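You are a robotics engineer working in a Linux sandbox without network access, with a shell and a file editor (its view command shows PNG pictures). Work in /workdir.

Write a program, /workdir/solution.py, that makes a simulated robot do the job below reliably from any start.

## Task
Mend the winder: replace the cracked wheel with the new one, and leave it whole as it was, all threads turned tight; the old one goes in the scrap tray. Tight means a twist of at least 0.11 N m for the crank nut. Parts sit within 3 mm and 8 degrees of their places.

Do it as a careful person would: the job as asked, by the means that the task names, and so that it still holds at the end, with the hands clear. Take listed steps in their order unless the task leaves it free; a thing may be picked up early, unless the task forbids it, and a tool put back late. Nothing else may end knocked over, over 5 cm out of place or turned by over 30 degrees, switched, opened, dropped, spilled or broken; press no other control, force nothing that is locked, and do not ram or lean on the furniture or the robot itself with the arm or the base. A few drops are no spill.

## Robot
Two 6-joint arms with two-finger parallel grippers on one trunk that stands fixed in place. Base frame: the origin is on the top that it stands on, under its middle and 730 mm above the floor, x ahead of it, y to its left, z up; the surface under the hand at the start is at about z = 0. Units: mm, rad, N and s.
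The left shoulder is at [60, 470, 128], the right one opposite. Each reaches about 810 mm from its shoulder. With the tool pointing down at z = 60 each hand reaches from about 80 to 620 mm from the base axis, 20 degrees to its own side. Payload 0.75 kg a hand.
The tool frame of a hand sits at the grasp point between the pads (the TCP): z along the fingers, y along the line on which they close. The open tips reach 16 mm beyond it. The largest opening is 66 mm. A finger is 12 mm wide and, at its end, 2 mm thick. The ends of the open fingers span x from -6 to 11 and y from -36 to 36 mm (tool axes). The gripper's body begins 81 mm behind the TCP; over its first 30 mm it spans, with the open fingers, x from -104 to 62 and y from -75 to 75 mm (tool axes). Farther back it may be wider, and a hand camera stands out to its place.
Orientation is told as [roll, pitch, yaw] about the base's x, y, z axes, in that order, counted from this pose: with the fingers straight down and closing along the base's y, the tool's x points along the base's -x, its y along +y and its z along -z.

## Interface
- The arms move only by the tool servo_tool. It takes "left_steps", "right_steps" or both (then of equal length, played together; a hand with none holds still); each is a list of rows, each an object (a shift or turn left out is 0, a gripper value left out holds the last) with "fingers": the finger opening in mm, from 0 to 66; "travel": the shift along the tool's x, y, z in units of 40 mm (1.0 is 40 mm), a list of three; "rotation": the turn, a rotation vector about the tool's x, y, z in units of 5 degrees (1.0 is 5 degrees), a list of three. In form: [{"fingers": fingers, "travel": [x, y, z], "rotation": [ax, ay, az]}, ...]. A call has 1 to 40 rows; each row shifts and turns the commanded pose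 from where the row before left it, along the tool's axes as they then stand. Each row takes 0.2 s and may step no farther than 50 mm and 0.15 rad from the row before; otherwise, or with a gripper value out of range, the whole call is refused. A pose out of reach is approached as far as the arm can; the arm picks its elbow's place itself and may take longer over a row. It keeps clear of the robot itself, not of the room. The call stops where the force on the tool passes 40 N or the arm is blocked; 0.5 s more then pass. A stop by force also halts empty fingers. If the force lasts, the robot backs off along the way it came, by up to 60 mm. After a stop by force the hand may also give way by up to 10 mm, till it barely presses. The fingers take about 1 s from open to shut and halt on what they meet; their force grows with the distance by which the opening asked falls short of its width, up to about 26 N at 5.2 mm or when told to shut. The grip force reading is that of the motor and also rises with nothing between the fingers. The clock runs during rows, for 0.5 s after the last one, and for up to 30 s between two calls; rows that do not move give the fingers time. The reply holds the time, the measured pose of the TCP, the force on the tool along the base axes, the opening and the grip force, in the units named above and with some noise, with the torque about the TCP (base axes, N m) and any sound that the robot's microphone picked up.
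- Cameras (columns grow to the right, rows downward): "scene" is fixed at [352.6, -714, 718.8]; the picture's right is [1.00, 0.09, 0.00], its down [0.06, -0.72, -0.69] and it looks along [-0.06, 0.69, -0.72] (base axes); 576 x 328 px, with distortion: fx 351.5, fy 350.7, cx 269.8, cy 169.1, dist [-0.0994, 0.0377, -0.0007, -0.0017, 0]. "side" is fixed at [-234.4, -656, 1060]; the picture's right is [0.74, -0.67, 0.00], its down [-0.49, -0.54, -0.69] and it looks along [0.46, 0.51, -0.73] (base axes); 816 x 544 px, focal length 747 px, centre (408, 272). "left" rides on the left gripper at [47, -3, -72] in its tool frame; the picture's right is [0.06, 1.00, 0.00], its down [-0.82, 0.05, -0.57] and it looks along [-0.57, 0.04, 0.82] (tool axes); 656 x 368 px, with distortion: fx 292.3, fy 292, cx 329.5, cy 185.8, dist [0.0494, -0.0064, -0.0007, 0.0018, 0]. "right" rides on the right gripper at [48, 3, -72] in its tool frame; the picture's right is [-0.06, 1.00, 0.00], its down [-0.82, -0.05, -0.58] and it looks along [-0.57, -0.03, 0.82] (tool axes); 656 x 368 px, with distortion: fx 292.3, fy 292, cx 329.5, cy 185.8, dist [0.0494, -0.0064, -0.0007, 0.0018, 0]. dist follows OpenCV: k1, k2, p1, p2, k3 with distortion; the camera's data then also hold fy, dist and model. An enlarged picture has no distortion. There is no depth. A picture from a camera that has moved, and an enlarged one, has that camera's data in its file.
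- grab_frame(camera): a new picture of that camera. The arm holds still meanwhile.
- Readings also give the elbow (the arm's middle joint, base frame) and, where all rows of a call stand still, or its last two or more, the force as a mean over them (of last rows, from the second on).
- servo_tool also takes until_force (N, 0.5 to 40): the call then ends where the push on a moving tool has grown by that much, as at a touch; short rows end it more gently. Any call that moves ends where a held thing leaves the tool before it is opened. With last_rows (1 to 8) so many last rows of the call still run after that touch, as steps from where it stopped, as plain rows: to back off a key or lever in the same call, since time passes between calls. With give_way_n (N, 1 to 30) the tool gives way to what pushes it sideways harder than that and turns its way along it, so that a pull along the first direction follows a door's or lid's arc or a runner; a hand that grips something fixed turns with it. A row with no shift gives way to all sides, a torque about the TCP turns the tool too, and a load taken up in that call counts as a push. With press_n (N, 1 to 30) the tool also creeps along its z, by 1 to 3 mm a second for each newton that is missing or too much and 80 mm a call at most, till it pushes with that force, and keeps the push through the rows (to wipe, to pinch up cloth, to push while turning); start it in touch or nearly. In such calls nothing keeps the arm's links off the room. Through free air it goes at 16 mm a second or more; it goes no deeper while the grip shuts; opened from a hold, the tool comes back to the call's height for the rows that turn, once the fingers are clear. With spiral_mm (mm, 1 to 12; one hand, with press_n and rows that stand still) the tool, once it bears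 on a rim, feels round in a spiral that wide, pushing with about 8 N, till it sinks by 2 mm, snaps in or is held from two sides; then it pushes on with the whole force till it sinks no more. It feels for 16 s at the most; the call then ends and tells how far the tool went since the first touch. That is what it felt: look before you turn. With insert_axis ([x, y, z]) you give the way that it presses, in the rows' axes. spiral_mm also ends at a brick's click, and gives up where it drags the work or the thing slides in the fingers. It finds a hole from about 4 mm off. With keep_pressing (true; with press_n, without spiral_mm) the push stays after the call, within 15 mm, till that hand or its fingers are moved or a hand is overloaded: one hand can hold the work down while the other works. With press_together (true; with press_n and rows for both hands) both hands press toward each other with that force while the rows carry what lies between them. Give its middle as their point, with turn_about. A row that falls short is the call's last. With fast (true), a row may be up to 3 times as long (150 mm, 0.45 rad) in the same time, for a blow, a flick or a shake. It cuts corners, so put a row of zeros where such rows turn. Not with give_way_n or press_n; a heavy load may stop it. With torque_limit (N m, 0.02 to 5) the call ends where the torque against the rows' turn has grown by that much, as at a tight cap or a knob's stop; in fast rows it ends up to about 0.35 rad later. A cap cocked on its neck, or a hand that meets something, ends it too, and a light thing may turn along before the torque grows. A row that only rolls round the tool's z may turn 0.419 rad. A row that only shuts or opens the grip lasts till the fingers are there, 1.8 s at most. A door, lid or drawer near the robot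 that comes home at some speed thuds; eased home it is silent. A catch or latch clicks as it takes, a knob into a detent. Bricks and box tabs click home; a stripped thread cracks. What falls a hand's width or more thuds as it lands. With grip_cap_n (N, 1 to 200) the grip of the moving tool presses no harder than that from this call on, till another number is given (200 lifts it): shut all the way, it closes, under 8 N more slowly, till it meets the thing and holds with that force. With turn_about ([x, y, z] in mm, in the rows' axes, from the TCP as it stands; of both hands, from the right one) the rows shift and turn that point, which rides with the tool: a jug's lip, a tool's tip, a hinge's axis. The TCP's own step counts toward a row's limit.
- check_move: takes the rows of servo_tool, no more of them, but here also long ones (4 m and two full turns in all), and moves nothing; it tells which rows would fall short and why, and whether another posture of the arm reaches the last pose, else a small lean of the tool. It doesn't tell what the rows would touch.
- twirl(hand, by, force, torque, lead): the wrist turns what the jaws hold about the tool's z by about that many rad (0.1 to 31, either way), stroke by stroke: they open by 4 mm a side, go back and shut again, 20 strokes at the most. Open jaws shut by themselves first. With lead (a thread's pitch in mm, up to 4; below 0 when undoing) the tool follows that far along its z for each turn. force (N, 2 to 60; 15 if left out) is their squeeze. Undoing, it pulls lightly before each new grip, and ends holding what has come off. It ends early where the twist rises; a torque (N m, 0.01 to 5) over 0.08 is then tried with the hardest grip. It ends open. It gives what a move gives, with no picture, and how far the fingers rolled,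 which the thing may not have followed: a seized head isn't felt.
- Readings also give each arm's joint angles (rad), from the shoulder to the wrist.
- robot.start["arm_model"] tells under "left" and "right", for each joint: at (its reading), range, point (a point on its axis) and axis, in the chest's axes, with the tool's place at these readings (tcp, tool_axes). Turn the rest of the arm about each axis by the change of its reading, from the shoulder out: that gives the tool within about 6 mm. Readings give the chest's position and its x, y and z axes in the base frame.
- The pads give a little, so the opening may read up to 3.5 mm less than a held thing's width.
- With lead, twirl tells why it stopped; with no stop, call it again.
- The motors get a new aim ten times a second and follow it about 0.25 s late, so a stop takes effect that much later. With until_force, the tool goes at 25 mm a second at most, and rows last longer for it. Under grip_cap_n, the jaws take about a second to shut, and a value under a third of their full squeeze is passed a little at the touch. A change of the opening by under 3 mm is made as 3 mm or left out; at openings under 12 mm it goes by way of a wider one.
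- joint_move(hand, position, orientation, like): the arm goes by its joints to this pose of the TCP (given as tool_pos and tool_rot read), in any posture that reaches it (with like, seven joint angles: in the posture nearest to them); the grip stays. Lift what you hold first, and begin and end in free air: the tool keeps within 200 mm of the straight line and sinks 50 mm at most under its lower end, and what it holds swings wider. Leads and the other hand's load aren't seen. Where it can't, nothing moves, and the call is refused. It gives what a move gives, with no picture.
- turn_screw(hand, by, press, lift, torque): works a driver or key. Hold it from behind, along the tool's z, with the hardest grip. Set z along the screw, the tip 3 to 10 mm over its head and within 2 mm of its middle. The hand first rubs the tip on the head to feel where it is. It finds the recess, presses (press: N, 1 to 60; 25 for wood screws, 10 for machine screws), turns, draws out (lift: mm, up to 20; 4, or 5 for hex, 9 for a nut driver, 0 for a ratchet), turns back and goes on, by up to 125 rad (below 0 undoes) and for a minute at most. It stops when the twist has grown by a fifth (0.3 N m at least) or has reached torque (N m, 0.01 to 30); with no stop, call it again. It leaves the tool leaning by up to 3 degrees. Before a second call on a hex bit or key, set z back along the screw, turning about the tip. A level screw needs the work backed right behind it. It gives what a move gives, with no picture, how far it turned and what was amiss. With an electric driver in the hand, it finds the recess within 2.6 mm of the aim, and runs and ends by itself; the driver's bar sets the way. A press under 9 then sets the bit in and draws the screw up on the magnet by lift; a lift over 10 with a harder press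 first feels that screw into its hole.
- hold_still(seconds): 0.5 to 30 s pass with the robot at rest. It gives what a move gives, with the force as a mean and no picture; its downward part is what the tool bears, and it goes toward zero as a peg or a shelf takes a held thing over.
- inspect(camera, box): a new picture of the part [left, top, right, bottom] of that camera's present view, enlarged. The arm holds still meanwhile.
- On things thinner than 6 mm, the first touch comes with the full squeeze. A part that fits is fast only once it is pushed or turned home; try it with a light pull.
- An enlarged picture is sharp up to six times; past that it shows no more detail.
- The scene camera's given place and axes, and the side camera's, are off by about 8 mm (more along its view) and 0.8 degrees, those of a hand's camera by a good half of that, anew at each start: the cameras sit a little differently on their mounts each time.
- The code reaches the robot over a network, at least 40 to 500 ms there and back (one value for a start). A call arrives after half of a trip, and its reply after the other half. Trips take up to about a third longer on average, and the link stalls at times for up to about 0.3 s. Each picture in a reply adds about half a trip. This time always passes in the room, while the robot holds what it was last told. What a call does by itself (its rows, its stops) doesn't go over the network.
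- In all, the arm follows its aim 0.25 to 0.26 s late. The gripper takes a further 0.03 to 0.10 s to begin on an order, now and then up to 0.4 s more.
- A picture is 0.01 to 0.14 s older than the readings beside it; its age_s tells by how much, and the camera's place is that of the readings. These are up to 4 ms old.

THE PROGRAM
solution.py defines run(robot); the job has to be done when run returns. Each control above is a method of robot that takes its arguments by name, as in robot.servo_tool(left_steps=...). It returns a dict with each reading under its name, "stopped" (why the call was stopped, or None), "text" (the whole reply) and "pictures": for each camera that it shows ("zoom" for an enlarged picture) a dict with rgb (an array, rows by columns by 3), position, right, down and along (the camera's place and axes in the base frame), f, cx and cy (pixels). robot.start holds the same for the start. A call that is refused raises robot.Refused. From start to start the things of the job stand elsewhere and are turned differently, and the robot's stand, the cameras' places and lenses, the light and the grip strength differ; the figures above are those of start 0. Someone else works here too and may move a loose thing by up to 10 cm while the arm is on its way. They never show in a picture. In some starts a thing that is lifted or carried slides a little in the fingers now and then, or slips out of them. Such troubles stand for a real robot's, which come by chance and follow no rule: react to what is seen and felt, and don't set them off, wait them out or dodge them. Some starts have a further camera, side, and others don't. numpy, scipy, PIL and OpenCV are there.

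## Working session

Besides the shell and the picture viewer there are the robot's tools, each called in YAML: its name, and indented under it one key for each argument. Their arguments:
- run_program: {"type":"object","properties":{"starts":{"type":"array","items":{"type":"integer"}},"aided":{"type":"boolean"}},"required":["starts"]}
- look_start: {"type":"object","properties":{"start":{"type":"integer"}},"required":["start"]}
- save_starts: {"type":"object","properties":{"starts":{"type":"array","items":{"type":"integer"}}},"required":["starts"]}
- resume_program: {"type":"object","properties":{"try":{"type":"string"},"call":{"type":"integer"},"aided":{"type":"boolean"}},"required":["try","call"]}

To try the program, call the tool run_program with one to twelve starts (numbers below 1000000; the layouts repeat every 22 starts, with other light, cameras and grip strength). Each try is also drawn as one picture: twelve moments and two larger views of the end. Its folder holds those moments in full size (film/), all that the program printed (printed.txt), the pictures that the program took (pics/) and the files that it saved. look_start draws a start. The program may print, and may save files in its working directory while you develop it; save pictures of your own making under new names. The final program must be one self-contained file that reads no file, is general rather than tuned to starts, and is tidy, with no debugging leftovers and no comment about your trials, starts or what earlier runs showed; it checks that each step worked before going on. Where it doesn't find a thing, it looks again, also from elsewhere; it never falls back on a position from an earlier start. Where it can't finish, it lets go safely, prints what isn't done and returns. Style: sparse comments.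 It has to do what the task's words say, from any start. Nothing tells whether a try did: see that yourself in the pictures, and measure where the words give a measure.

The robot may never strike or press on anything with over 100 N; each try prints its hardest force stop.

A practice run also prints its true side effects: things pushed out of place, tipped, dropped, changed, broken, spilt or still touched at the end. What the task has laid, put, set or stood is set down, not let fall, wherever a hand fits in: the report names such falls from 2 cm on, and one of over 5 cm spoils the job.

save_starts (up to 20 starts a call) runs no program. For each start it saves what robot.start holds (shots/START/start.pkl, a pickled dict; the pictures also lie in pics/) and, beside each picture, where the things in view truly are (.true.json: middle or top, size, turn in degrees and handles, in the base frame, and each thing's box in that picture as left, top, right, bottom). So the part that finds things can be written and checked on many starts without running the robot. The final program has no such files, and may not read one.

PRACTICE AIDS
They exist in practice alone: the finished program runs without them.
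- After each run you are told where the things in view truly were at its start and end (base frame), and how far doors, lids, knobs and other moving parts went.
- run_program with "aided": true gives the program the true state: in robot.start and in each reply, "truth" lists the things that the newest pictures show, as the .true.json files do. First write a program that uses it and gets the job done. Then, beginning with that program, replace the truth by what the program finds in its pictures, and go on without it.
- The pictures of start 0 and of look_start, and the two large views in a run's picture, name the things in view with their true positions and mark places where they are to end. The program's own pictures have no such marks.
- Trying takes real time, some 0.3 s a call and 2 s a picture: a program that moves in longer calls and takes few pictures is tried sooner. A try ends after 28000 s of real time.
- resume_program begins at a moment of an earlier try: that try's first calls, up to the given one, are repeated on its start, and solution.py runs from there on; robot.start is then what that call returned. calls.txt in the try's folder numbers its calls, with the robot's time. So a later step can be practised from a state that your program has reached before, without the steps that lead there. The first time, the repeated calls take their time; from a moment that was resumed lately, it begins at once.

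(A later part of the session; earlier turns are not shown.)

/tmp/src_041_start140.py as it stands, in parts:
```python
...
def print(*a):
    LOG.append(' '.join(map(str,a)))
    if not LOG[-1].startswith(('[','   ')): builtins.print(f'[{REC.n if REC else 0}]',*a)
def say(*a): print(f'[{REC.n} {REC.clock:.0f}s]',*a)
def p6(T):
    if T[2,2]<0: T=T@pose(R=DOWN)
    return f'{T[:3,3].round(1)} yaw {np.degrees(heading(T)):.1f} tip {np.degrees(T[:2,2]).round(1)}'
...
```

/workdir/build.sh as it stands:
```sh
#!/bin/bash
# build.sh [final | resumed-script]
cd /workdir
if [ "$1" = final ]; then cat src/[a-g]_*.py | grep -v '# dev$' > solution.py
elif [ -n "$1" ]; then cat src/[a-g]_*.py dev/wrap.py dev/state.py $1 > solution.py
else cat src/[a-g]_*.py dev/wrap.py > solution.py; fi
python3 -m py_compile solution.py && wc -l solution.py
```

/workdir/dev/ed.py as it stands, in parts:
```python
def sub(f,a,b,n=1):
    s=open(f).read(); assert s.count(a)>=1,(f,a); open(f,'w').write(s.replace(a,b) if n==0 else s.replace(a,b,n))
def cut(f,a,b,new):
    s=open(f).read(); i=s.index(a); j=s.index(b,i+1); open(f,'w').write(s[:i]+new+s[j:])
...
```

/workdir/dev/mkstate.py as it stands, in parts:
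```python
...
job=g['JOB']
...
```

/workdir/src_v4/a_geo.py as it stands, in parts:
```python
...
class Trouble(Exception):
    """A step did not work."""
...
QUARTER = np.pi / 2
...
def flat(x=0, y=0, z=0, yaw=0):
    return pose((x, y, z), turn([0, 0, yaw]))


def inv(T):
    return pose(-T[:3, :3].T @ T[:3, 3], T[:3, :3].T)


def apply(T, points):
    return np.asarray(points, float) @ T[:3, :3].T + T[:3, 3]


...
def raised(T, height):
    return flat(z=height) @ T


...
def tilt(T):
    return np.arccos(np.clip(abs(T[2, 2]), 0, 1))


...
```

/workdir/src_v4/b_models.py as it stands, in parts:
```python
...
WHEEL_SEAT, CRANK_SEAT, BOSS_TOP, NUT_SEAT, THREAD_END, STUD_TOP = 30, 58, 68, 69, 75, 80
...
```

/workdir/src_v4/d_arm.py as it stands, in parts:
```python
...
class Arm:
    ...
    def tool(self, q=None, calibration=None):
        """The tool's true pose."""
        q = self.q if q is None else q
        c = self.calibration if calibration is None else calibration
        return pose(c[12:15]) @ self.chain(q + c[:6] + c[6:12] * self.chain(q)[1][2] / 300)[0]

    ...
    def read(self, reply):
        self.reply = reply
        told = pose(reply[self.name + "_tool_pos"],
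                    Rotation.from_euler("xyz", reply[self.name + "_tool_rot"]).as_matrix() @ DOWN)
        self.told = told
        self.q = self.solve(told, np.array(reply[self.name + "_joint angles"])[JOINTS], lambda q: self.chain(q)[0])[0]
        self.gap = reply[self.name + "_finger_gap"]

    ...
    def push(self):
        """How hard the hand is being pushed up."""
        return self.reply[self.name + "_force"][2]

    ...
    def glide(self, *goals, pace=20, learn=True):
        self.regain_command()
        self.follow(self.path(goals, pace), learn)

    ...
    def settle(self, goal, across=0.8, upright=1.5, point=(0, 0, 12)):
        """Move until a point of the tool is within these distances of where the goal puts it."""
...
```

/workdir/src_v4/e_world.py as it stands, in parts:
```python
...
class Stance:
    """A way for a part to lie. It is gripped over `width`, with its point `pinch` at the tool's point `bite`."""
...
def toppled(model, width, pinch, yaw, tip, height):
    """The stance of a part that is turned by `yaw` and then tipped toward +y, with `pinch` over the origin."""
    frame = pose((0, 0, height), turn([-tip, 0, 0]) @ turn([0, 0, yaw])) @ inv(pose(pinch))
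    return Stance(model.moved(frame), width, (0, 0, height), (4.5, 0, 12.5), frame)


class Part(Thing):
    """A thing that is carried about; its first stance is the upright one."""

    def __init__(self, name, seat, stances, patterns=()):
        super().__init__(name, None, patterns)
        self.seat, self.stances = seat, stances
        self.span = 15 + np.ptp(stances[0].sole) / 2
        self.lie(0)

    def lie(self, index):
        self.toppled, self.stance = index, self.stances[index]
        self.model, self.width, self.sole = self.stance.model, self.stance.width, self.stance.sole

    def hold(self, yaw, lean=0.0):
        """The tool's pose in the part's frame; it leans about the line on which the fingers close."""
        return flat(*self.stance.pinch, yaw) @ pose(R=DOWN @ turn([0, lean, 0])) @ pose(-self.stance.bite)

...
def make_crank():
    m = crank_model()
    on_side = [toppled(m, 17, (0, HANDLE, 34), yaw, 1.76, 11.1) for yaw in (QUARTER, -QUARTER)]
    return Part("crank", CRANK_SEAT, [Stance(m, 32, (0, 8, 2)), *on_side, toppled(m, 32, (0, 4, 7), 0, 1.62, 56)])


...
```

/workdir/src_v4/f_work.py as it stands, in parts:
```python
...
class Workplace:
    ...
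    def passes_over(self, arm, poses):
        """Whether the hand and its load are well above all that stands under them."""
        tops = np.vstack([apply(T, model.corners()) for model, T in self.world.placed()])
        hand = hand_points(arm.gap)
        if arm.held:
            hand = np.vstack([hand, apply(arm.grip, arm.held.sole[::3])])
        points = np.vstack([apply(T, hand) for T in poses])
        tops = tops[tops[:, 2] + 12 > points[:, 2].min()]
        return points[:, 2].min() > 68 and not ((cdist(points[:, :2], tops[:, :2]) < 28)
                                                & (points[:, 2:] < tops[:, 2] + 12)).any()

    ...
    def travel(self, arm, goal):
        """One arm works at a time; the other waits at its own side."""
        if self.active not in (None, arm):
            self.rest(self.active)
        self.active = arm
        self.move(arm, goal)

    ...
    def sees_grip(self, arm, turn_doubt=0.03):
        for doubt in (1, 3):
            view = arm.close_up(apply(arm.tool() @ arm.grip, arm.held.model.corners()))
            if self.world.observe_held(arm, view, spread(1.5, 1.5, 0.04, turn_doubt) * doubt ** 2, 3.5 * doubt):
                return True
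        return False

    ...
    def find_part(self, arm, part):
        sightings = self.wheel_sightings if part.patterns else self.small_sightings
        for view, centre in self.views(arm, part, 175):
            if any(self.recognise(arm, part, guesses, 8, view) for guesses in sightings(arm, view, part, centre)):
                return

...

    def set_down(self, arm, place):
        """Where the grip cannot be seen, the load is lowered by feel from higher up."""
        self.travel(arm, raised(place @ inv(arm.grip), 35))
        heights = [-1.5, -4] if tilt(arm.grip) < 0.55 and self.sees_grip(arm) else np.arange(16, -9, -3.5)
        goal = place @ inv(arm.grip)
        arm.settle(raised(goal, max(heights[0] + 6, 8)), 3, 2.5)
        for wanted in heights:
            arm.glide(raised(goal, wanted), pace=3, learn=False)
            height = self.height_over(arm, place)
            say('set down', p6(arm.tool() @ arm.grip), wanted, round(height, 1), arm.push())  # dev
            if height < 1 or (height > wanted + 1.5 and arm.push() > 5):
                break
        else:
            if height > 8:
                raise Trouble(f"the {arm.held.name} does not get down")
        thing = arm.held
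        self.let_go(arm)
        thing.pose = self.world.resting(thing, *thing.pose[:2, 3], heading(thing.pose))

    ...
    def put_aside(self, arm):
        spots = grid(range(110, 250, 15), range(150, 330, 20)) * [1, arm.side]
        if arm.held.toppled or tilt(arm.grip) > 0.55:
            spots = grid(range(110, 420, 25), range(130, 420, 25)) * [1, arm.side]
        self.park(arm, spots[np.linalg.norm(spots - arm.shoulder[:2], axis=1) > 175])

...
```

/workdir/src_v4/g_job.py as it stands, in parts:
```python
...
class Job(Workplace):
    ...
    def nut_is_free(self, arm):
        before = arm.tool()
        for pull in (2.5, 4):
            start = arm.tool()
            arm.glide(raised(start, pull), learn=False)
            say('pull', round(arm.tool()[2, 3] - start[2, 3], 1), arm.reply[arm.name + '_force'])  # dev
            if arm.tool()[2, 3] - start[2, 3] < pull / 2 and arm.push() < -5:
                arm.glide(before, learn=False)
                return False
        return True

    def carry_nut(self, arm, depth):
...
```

```bash
cd /workdir; cat > /tmp/e.py <<'EOF'
exec(open('/workdir/dev/ed.py').read())
sub(G,'''        before = arm.tool()
        for pull in (2.5, 4):
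            start = arm.tool()
            arm.glide(raised(start, pull), learn=False)
            say('pull', round(arm.tool()[2, 3] - start[2, 3], 1), arm.reply[arm.name + '_force'])  # dev
            if arm.tool()[2, 3] - start[2, 3] < pull / 2 and arm.push() < -5:
                arm.glide(before, learn=False)
                return False
        return True
''','''        """Pull harder and harder, until it comes along or is felt to hold."""
        before = arm.tool()
        for pull in (2.5, 4, 5.5, 7):
            start = arm.tool()
            arm.glide(raised(start, pull), learn=False)
            say('pull', round(arm.tool()[2, 3] - start[2, 3], 1), arm.reply[arm.name + '_force'])  # dev
            if arm.tool()[2, 3] > before[2, 3] + 3:
                return True
            if arm.tool()[2, 3] < start[2, 3] + pull / 2 and arm.push() < -5:
                break
        arm.glide(before, learn=False)
        return False
''')
sub(E,'''    """A thing that is carried about; its first stance is the upright one."""

    def __init__(self, name, seat, stances, patterns=()):
        super().__init__(name, None, patterns)
        self.seat, self.stances = seat, stances
''','''    """A thing that is carried. Its first stance is the upright one; if it swivels in the grip, it hangs by `droop`."""

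    def __init__(self, name, seat, stances, patterns=(), droop=0):
        super().__init__(name, None, patterns)
        self.seat, self.stances, self.droop = seat, stances, droop
''')
sub(E,'''    return Part("crank", CRANK_SEAT, [Stance(m, 32, (0, 8, 2)), *on_side, toppled(m, 32, (0, 4, 7), 0, 1.62, 56)])
''','''    on_end = toppled(m, 32, (0, 4, 7), 0, 1.62, 56)
    return Part("crank", CRANK_SEAT, [Stance(m, 32, (0, 8, 2)), *on_side, on_end], droop=52)
''')
sub(F,'''            hand = np.vstack([hand, apply(arm.grip, arm.held.sole[::3])])
''','''            hand = np.vstack([hand, apply(arm.grip, arm.held.sole[::3]), (0, 0, 16 + arm.held.droop)])
''')
cut(F,'''    def set_down(self, arm, place):''','''        for wanted in heights:''','''    def set_down(self, arm, place):
        """Where the grip cannot be seen, the load is lowered by feel, and in an arc if it may be hanging."""
        thing, heights = arm.held, np.arange(16, -9, -3.5)
        self.travel(arm, raised(place @ inv(arm.grip), max(35, thing.droop + 6)))
        if tilt(arm.grip) < 0.55 and self.sees_grip(arm):
            heights = [-1.5, -4]
        elif tilt(arm.grip) < 0.55 and thing.droop and not thing.toppled:
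            arc = [(0, 1 - np.cos(angle), np.sin(angle) + 0.05) for angle in np.linspace(QUARTER, 0.4, 7)]
            arm.glide(*[place @ flat(*np.multiply(thing.droop, p)) @ inv(arm.grip) for p in arc], pace=6, learn=False)
        goal = place @ inv(arm.grip)
        arm.settle(raised(goal, max(heights[0] + 6, 8)), 3, 2.5)
''')
sub(F,'''                raise Trouble(f"the {arm.held.name} does not get down")
        thing = arm.held
''','''                raise Trouble(f"the {thing.name} does not get down")
''')
EOF
cat dev/ed.py; python3 /tmp/e.py; awk '/def set_down/{f=1} /def park/{f=0} f' src/f_work.py
cat > dev/r2.py <<'EOF'
def resumed(job):
    job.put_aside(job.left)
    job.find_part(job.left, job.crank)
    print(p6(job.crank.pose), job.crank.toppled)
EOF
python3 dev/mkstate.py runs/044_start174 211 && ./build.sh dev/r2.py
```

```text
def sub(f,a,b,n=1):
    s=open(f).read(); assert s.count(a)>=1,(f,a); open(f,'w').write(s.replace(a,b) if n==0 else s.replace(a,b,n))
def cut(f,a,b,new):
    s=open(f).read(); i=s.index(a); j=s.index(b,i+1); open(f,'w').write(s[:i]+new+s[j:])
A,B,C,D,E,F,G=['/workdir/src/'+x+'.py' for x in 'a_geo b_models c_vision d_arm e_world f_work g_job'.split()]
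    def set_down(self, arm, place):
        """Where the grip cannot be seen, the load is lowered by feel, and in an arc if it may be hanging."""
        thing, heights = arm.held, np.arange(16, -9, -3.5)
        self.travel(arm, raised(place @ inv(arm.grip), max(35, thing.droop + 6)))
        if tilt(arm.grip) < 0.55 and self.sees_grip(arm):
            heights = [-1.5, -4]
        elif tilt(arm.grip) < 0.55 and thing.droop and not thing.toppled:
            arc = [(0, 1 - np.cos(angle), np.sin(angle) + 0.05) for angle in np.linspace(QUARTER, 0.4, 7)]
            arm.glide(*[place @ flat(*np.multiply(thing.droop, p)) @ inv(arm.grip) for p in arc], pace=6, learn=False)
        goal = place @ inv(arm.grip)
        arm.settle(raised(goal, max(heights[0] + 6, 8)), 3, 2.5)
        for wanted in heights:
            arm.glide(raised(goal, wanted), pace=3, learn=False)
            height = self.height_over(arm, place)
            say('set down', p6(arm.tool() @ arm.grip), wanted, round(height, 1), arm.push())  # dev
            if height < 1 or (height > wanted + 1.5 and arm.push() > 5):
                break
        else:
            if height > 8:
                raise Trouble(f"the {thing.name} does not get down")
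        self.let_go(arm)
        thing.pose = self.world.resting(thing, *thing.pose[:2, 3], heading(thing.pose))

state at 211 ['left', 'right', 'board', 'winder', 'tray', 'nut', 'crank', 'old_wheel', 'new_wheel', 'mounted', 'active', 'stray', 'bad_spots', 'nut_arm', 'calibrated', 'scrapped', 'tight', 'straight']
2138 solution.py
```

```bash
cd /workdir && ls && cat build.sh && cat dev/r2.py && wc -l src/*.py
```

```text
__pycache__
build.sh
dev
pics
runs
sheet.py
shots
solution.py
src
src_v1
src_v2
src_v3
src_v4
start0
summ.py
#!/bin/bash
# build.sh [final | resumed-script]
cd /workdir
if [ "$1" = final ]; then cat src/[a-g]_*.py | grep -v '# dev$' > solution.py
elif [ -n "$1" ]; then cat src/[a-g]_*.py dev/wrap.py dev/state.py $1 > solution.py
else cat src/[a-g]_*.py dev/wrap.py > solution.py; fi
python3 -m py_compile solution.py && wc -l solution.py
def resumed(job):
    job.put_aside(job.left)
    job.find_part(job.left, job.crank)
    print(p6(job.crank.pose), job.crank.toppled)
  102 src/a_geo.py
  218 src/b_models.py
  373 src/c_vision.py
  307 src/d_arm.py
  174 src/e_world.py
  415 src/f_work.py
  460 src/g_job.py
 2049 total
```

```bash
cd /workdir && cat src/f_work.py
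```

```text
# ---------------------------------------------------------------- looking, moving and handling

ALL_ROUND = np.radians(np.arange(-180, 180, 10))


def leeway(T, across=4):
    """How far a part that is thought to lie like this may differ."""
    on_level_ground = tilt(T) < 0.015 and T[2, 3] < TRAY_FLOOR + 3
    return spread(across, 1, 0.004, 0.1) if on_level_ground else spread(across, 4, 0.08 + tilt(T) / 5, 0.1)


def levelled(T):
    return flat(*T[:3, 3], heading(T)) if tilt(T) < 0.06 else T


def backed_off(tool):
    return raised(tool @ pose((0, 0, -30)), 20)


def winder_patterns(wheel):
    plate = slab(65, -175, 75, 35)
    faces = {"yellow": [(42, 80, hue_of("yellow", "wood"), disc(50, 75))], None: [],
             "white": [(42, 80, lambda tones: brightness(tones) + off_board(tones), disc(50, 65))]}
    return [(26, 190, hue_of("plate", "yellow", "red"), plate), (26, 190, off_board, plate)] + faces[wheel]


class Workplace:
    def __init__(self, robot):
        self.robot = robot
        self.left, self.right = self.arms = [Arm(robot, "left"), Arm(robot, "right")]
        self.board = Thing("board", board_model())
        self.winder = Thing("winder", winder_model("yellow"), winder_patterns("yellow"), ALL_ROUND)
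        self.tray = Thing("tray", tray_model(), [(34, 150, blueness, slab(81, -81, 81, 0))],
                          np.radians(np.arange(-45, 45, 5)))
        self.nut, self.crank = make_nut(), make_crank()
        self.old_wheel = make_wheel("cracked wheel", "yellow", [(12, 76, hue_of("yellow"), disc(50, 75))])
        self.new_wheel = make_wheel("new wheel", "white", [(12, 76, whiteness, disc(50, 75)),
                                                           (10, 60, darkness, rim(50, 57)),
                                                           (8, 80, off_board, disc(50, 80, 10))])
        self.world = World(self.arms, [self.board, self.winder, self.tray, self.nut, self.crank,
                                       self.old_wheel, self.new_wheel])
        self.mounted = [self.old_wheel, self.crank, self.nut]
        self.active = self.stray = None
        self.bad_spots = []

    # ------------------------------------------------------------ places and ways

    def on_winder(self, x=0, y=0, z=0, yaw=0):
        return flat(*self.winder.pose[:2, 3], 0, heading(self.winder.pose)) @ flat(x, y, z, yaw)

    def over_axle(self, z, yaw, x=0, y=0):
        return self.on_winder(x, y) @ tool_pose((0, 0, z), yaw)

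    def off_axle(self, T):
        return np.linalg.norm(T[:2, 3] - self.winder.pose[:2, 3])

    def passes_over(self, arm, poses):
        """Whether the hand and its load are well above all that stands under them."""
        tops = np.vstack([apply(T, model.corners()) for model, T in self.world.placed()])
        hand = hand_points(arm.gap)
        if arm.held:
            hand = np.vstack([hand, apply(arm.grip, arm.held.sole[::3]), (0, 0, 16 + arm.held.droop)])
        points = np.vstack([apply(T, hand) for T in poses])
        tops = tops[tops[:, 2] + 12 > points[:, 2].min()]
        return points[:, 2].min() > 68 and not ((cdist(points[:, :2], tops[:, :2]) < 28)
                                                & (points[:, 2:] < tops[:, 2] + 12)).any()

    def clear_of(self, arm, T):
        """The pose, raised over what stands there and made reachable."""
        for rise in range(0, 300, 8):
            above = arm.eased(raised(T, rise))
            if self.passes_over(arm, [above]):
                break
        return above

    def move(self, arm, goal):
        """Up, across at the least safe height, and down."""
        here, way = arm.tool(), []
        if np.linalg.norm(here[:2, 3] - goal[:2, 3]) > 10 or np.linalg.norm(between(here, goal)[3:]) > 0.3:
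            for height in range(88, 300, 8):
                ends = [T if T[2, 3] > height - 3 else arm.eased(raised(T, height - T[2, 3])) for T in (here, goal)]
                if self.passes_over(arm, ends[:1] + arm.way(*ends, 20)):
                    break
            way = [T for T in ends if T is not here and T is not goal]
        arm.glide(*way, goal, pace=22 if arm.held else 35)

    def rest(self, arm):
        self.move(arm, tool_pose((125, 290 * arm.side, 105), -QUARTER * arm.side))

    def travel(self, arm, goal):
        """One arm works at a time; the other waits at its own side."""
        if self.active not in (None, arm):
            self.rest(self.active)
        self.active = arm
        self.move(arm, goal)

    # ------------------------------------------------------------ looking

    def look(self, arm, thing, **options):
        view = arm.close_up(thing.corners()) if thing in (self.nut, self.crank) else arm.picture()
        return self.world.observe(arm, view, thing, **options)

    def winder_bears(self, wheel):
        self.winder.model, self.winder.patterns = winder_model(wheel), winder_patterns(wheel)

    def winder_moved(self, before):
        for part in self.mounted:
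            if part.pose is not None:
                part.pose = self.winder.pose @ inv(before) @ part.pose

    def look_at_winder(self, arm, slide=2.0):
        """From here, or else from places near by; the hand comes back."""
        before, here = self.winder.pose, arm.tool()
        for shift in (None, (-15, 40, 15), (-15, -40, 25)):
            if shift:
                self.move(arm, self.clear_of(arm, flat(*shift) @ here))
            view = arm.picture()
            for doubt in (slide, 8):
                self.world.loosen(self.winder, spread(doubt, 0, 0, doubt / 100))
                if self.world.observe(arm, view, self.winder, 4 + 2 * doubt):
                    self.winder_moved(before)
                    return self.move(arm, self.clear_of(arm, here)) if shift else None
        raise Trouble("the winder is not where it stood")

    def sees_grip(self, arm, turn_doubt=0.03):
        for doubt in (1, 3):
            view = arm.close_up(apply(arm.tool() @ arm.grip, arm.held.model.corners()))
            if self.world.observe_held(arm, view, spread(1.5, 1.5, 0.04, turn_doubt) * doubt ** 2, 3.5 * doubt):
                return True
        return False

    def check_grip(self, arm, turn_doubt=0.03):
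        if not self.sees_grip(arm, turn_doubt):
            raise Trouble(f"the {arm.held.name} is not held as it should be")

    def views(self, arm, thing, height, aside=(0, 0)):
        """Pictures round the thing's last place and then all over the arm's side of the table."""
        if arm.gap < 60:
            arm.fingers(66)
        spots = [thing.pose[:2, 3] + aside + shift for shift in ((0, 0), (0, 90), (0, -90), (-90, 0), (60, 0))]
        for x, y in spots + list(grid([210, 360], np.array([0, 150, 300]) * arm.side)):
            spot = min(x, self.winder.pose[0, 3] + 70), y + 35 * arm.side
            goal = self.clear_of(arm, tool_pose((*spot, height), -QUARTER * arm.side))
            if arm.strain(goal) > 30 or spot[1] * arm.side < -120:
                continue
            self.travel(arm, goal)
            yield arm.picture(), (x, y)
        raise Trouble(f"the {thing.name} was not found")

    def likely_places(self, arm, view, thing, centre, yaws):
        places = match_patterns([(view, arm.camera())], thing.patterns, centre, 170, yaws)
        say('candidates', np.round(places, 2).tolist())  # dev
        return [place[1:] for place in places if place[0] > 0.25]

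    def find_winder(self, arm, doubt):
        winder, before = self.winder, self.winder.pose
        self.world.loosen(winder, spread(doubt, 0, 0, doubt / 200))
        for view, centre in self.views(arm, winder, 220, (0, 50 * (arm.side - 1))):
            near, far = [], []
            for x, y, yaw in self.likely_places(arm, view, winder, centre, heading(before) + winder.yaws):
                place = flat(x, y, before[2, 3], yaw)
                shift = between(before, place)
                (near if np.hypot(*shift[:2]) < 50 and abs(shift[5]) < 0.25 else far).append(place)
            if self.world.observe(arm, view, winder, 22, 0.7, near, 80):
                return self.winder_moved(before)
            for place in far + near:
                self.world.put(winder, place, spread(20, 0.01, 1e-4, 0.12))
                if self.world.observe(arm, view, winder, 22, 0.7, fewest=80):
                    return self.winder_moved(before)
            winder.pose = before

    def find_tray(self, arm):
        for view, centre in self.views(arm, self.tray, 185):
            for x, y, yaw in self.likely_places(arm, view, self.tray, centre, self.tray.yaws):
                self.tray.pose = flat(x, y, BOARD_TOP, yaw)
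                return

    def wheel_sightings(self, arm, view, wheel, centre):
        """For each place where the wheel's pattern is seen, the ways in which it may lie there."""
        eye = arm.camera()[:3, 3]
        for *seen, _ in self.likely_places(arm, view, wheel, centre, wheel.yaws):
            slant, z = (eye[:2] - seen) / (eye[2] - 12), 0
            for _ in range(3):
                spot = seen + slant * z
                z = np.median(surface(self.world.placed(wheel), wheel.sole[:, :2] + spot))
            poses = [self.world.resting(wheel, *spot, 0)]
            if tilt(poses[0]) > 0.01:
                poses.append(flat(*spot, z))
            if self.off_axle(flat(*(seen + slant * 50))) < 60:
                perched = [self.on_winder(z=STUD_TOP - 8) @ pose(R=turn([*tips, 0])) for tips in ring(0.8, 10)[0]]
                poses += [self.on_winder(z=wheel.seat), self.world.resting(wheel, *(seen + slant * 55), 0), *perched]
            yield [(0, T) for T in poses]

    def small_sightings(self, arm, view, part, centre):
        """For each place where the part's colours show, the ways in which it may lie there."""
        to_camera, gains = inv(arm.camera()), colour_gains(view, self.world.scene(arm, part))
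        ground = Relief(self.world.placed(part), centre)
        spots = centre + grid(*[np.arange(-170, 171, 5)] * 2)
        spots = np.c_[spots, ground.under(spots)]
        spots = spots[(spots[:, 0] > 60) & (spots[:, 0] < self.winder.pose[0, 3] + 125) & (spots[:, 2] <= STUD_TOP)]
        unexplained = np.max([np.maximum(gains[c], 0) for c in np.unique(part.stance.skin[2])], 0)
        pixels = np.clip(view.project(apply(to_camera, spots + [0, 0, 10])), -9, 9999)
        strength = sample(cv2.GaussianBlur(unexplained, (0, 0), 10), pixels[None])[0]
        for _ in range(3):
            if strength.max() < 0.05:
                return
            peak = spots[strength.argmax()]
            strength[np.linalg.norm(spots[:, :2] - peak[:2], axis=1) < 1.2 * part.span], guesses = 0, []
            for index, stance in enumerate(part.stances):
                def score(places):
                    seen = colour_score(view, gains, stance.skin, to_camera @ ground.lay(stance.skin[0], places))
                    return seen * np.square(apply(to_camera, peak)).sum() - 0.2 * np.hypot(*places[:, 3:].T)

                span = [part.span, part.span, np.pi, 0.4, 0.4]
                value, place = search(score, [*peak[:2], 0, 0, 0], span, [6, 6, 0.25, 0.15, 0.15])
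                guesses += [(value, T, index) for T in ground.ways_to_lie(stance, place)]
            best = max(guess[0] for guess in guesses)
            say('sighting', [(float(round(s, 2)), i, p6(T)) for s, T, i in guesses if s > best - 0.1])  # dev
            if best > 0.12:
                yield [(index, T) for s, T, index in guesses if s > best - 0.1]

    def recognise(self, arm, part, guesses, across, view=None):
        """Fit a loose part, starting from the guess (stance, pose) that suits the picture best."""
        is_small = part in (self.nut, self.crank)
        if part is self.nut:
            guesses = guesses + [(2 - index, T @ flat(yaw=np.pi)) for index, T in guesses]
        if is_small:
            view = arm.close_up(np.vstack([apply(T, part.stances[index].model.corners()) for index, T in guesses]))
        view, scene, last = view or arm.picture(), self.world.scene(arm, part), (part.toppled, part.pose)

        def fit(index, T):
            return best_fit(view, part.stances[index].model, inv(arm.camera()) @ T, leeway(T, across), scene, 9)

        def merit(guess):
            found = fit(*guess)
            say('   guess', guess[0], p6(guess[1]), found.count, round(found.share, 2))  # dev
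            return found.share * (min(found.count, 50) if is_small else found.count)

        index, T = max(guesses, key=merit) if len(guesses) > 1 else guesses[0]
        if not is_small and tilt(T) > 0.3:
            seen = fit(0, T).pose
            index, T = max([(0, arm.camera() @ each) for each in (seen, mirrored(seen))], key=merit)
        part.lie(index)
        self.world.put(part, T, leeway(T, across))
        if not self.world.observe(arm, view, part, 9, 0.6, fewest=40):
            part.lie(last[0])
            part.pose = last[1]
            return False
        if part is self.nut and is_reversed(view, inv(arm.camera()) @ part.pose @ part.stance.frame):
            part.lie(2 - index)
            self.world.put(part, part.pose @ flat(yaw=np.pi), leeway(part.pose, 2))
        return True

    def find_part(self, arm, part):
        sightings = self.wheel_sightings if part.patterns else self.small_sightings
        for view, centre in self.views(arm, part, 175):
            if any(self.recognise(arm, part, guesses, 8, view) for guesses in sightings(arm, view, part, centre)):
                return

    # ------------------------------------------------------------ handling

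    def awkwardness(self, arm, thing, hold, place=None):
        """Near zero for a hold that leaves the hand room and does not strain the arm."""
        T, points = (thing.pose if place is None else place) @ hold, hand_points(thing.width + 16)
        margin = np.where(points[:, 2] < -70, 25, 10)
        crowding = np.maximum(margin - self.world.room(apply(T, points), thing), 0).sum()
        return crowding + arm.strain(T) + arm.strain(raised(T, 55)) + 10 * tilt(hold)

    def best_hold(self, arm, thing, yaw, holds):
        def cost(hold):
            return self.awkwardness(arm, thing, hold) + abs(arm.unpack(thing.pose @ hold)[3] - yaw)

        if thing.toppled:
            righting = min(thing.righting_holds(), key=cost)
            if cost(righting) < 35:
                return righting
        return min(holds or thing.holds(), key=cost)

    def pick(self, arm, thing, yaw, holds=None, orient=None):
        """Take a part, with the hand near this yaw, looking at it again until it is right under the hand."""
        for _ in range(5):
            above = backed_off(levelled(thing.pose) @ self.best_hold(arm, thing, yaw, holds))
            arm.fingers(thing.width + 16)
            self.travel(arm, above)
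            seen = self.recognise(arm, thing, [(thing.toppled, thing.pose)], 4)
            if not seen:
                self.find_part(arm, thing)
            if thing.toppled and thing is not self.stray:
                self.stray = thing
                raise Trouble(f"the {thing.name} has toppled")
            if seen and orient:
                orient(arm)
            hold = self.best_hold(arm, thing, arm.unpack(above)[3], holds)
            goal = levelled(thing.pose) @ hold
            shift = between(above, backed_off(goal))
            if seen and np.linalg.norm(shift[:3]) < 12 and np.linalg.norm(shift[3:]) < 0.8:
                break
        else:
            raise Trouble(f"the {thing.name} does not keep still")
        arm.settle(raised(goal, 18), 1.5, 3)
        arm.settle(goal, 1, 1)
        say('pick', between(goal, arm.tool()))  # dev
        arm.fingers(0)
        if abs(arm.gap - thing.width + 1.5) > 4:
            raise Trouble(f"the fingers missed the {thing.name}")
        self.carry(arm, thing, inv(arm.tool()) @ levelled(thing.pose))
        self.lift(arm)
        if tilt(hold) > RIGHTING_LEAN - 0.1:
            arm.grip = arm.grip @ thing.tip_back(hold)

    def carry(self, arm, thing, grip):
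        arm.held, arm.grip, arm.held_width, thing.pose = thing, grip, thing.width, None
        arm.grip[1, 3] = 0
        arm.lag_cov[1:3, 0, 0] += 0.003 ** 2
        if thing in self.mounted:
            self.mounted.remove(thing)

    def lift(self, arm):
        """Straight up, and slowly, until the load is off the stud or the ground."""
        load = arm.tool() @ arm.grip
        rise = 20
        if self.off_axle(load) < 15:
            rise = STUD_TOP + 12 - load[2, 3]
            self.world.loosen(self.winder, spread(2, 0, 0, 0.02))
        if rise > 0:
            arm.glide(raised(arm.tool(), rise), pace=4.5, learn=False)

    def let_go(self, arm):
        thing, arm.held = arm.held, None
        self.world.put(thing, levelled(arm.tool() @ arm.grip), spread(2, 2, 0.03, 0.05))
        arm.fingers(arm.held_width + 13)
        arm.lag_cov[1:3, 0, 0] += 0.003 ** 2
        arm.glide(raised(arm.tool(), 50), pace=12)

    def height_over(self, arm, seat):
        return (arm.tool() @ arm.grip)[2, 3] - seat[2, 3]

    def set_down(self, arm, place):
        """Where the grip cannot be seen, the load is lowered by feel, and in an arc if it may be hanging."""
        thing, heights = arm.held, np.arange(16, -9, -3.5)
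        self.travel(arm, raised(place @ inv(arm.grip), max(35, thing.droop + 6)))
        if tilt(arm.grip) < 0.55 and self.sees_grip(arm):
            heights = [-1.5, -4]
        elif tilt(arm.grip) < 0.55 and thing.droop and not thing.toppled:
            arc = [(0, 1 - np.cos(angle), np.sin(angle) + 0.05) for angle in np.linspace(QUARTER, 0.4, 7)]
            arm.glide(*[place @ flat(*np.multiply(thing.droop, p)) @ inv(arm.grip) for p in arc], pace=6, learn=False)
        goal = place @ inv(arm.grip)
        arm.settle(raised(goal, max(heights[0] + 6, 8)), 3, 2.5)
        for wanted in heights:
            arm.glide(raised(goal, wanted), pace=3, learn=False)
            height = self.height_over(arm, place)
            say('set down', p6(arm.tool() @ arm.grip), wanted, round(height, 1), arm.push())  # dev
            if height < 1 or (height > wanted + 1.5 and arm.push() > 5):
                break
        else:
            if height > 8:
                raise Trouble(f"the {thing.name} does not get down")
        self.let_go(arm)
        thing.pose = self.world.resting(thing, *thing.pose[:2, 3], heading(thing.pose))

    def park(self, arm, spots, other_arm=None):
        """Set the load down at the best of these spots: roomy, level, near the winder and easy to take up again."""
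        thing, hold, tool = arm.held, inv(arm.grip), arm.tool()
        later = thing.righting_holds() if thing.toppled else [thing.hold(QUARTER) if thing is self.crank else hold]
        holds = [hold, max(later, key=lambda each: each[:3, 1] @ hold[:3, 1])]

        def heights(place):
            return surface(self.world.placed(), apply(place, thing.sole)[:, :2])

        def costs(place):
            yield 0.02 * self.off_axle(place) + 0.3 * abs(arm.unpack(place @ hold)[3] - arm.unpack(tool)[3])
            yield 30 * sum(np.linalg.norm(place[:2, 3] - spot) < 60 for spot in self.bad_spots)
            for each in holds:
                yield 5 * max(abs(arm.wrist(place @ each)[0]) - 2.3, 0) + arm.strain(place @ each) / 2
            if other_arm:
                yield 0.3 * other_arm.strain(tool_pose(place[:3, 3] + [0, 0, 30], 0))
            ground = apply(raised(place, 10), thing.sole)
            room = self.world.room(ground, self.board).min()
            yield 0.3 * max(35 - room, 0) + 4 * max(10 - room, 0) + max(16 - self.world.room(ground).min(), 0)
            under = heights(place)
            yield 5 * np.ptp(under)
            for each in holds:
                yield self.awkwardness(arm, thing, each, raised(place, under.max())) / 2

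        best = cheapest([flat(*spot, 0, heading(tool @ arm.grip) + yaw) for spot in spots for yaw in ANY_TURN], costs)
        self.set_down(arm, raised(best, heights(best).max()))

    def put_aside(self, arm):
        spots = grid(range(110, 250, 15), range(150, 330, 20)) * [1, arm.side]
        if arm.held.toppled or tilt(arm.grip) > 0.55:
            spots = grid(range(110, 420, 25), range(130, 420, 25)) * [1, arm.side]
        self.park(arm, spots[np.linalg.norm(spots - arm.shoulder[:2], axis=1) > 175])

    def slip_on(self, arm, seat, entry, play):
        """Lower the held part onto its seat; where it catches, lift it and try a little to the side."""
        for shift in np.vstack([np.zeros((2, 2)), ring(play, 5)[0], ring(2 * play, 6)[0]]):
            goal = seat @ flat(*shift) @ inv(arm.grip)
            arm.settle(raised(goal, entry + 3), play / 2, 1.5, arm.grip[:3, 3])
            height, pushes = self.height_over(arm, seat), 0
            for _ in range(15):
                wanted = max(height - (5 if entry - height < 10 else 9), -1.5)
                pushes += wanted < -1
                arm.glide(raised(goal, wanted), pace=2, learn=False)
                height = self.height_over(arm, seat)
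                say('slip', p6(inv(seat) @ arm.tool() @ arm.grip), 'wanted', round(wanted, 1), arm.reply[arm.name + '_force'])  # dev
                if height < 0 or pushes > 1 or (height > wanted + 1.5 and arm.push() > 4):
                    break
            if height < 2.5:
                return
            arm.glide(raised(goal, height + 5), learn=False)
            entry = height
            self.check_grip(arm, 0.002 if arm.held is not self.crank else 0.03)
        raise Trouble(f"the {arm.held.name} does not go on")
```

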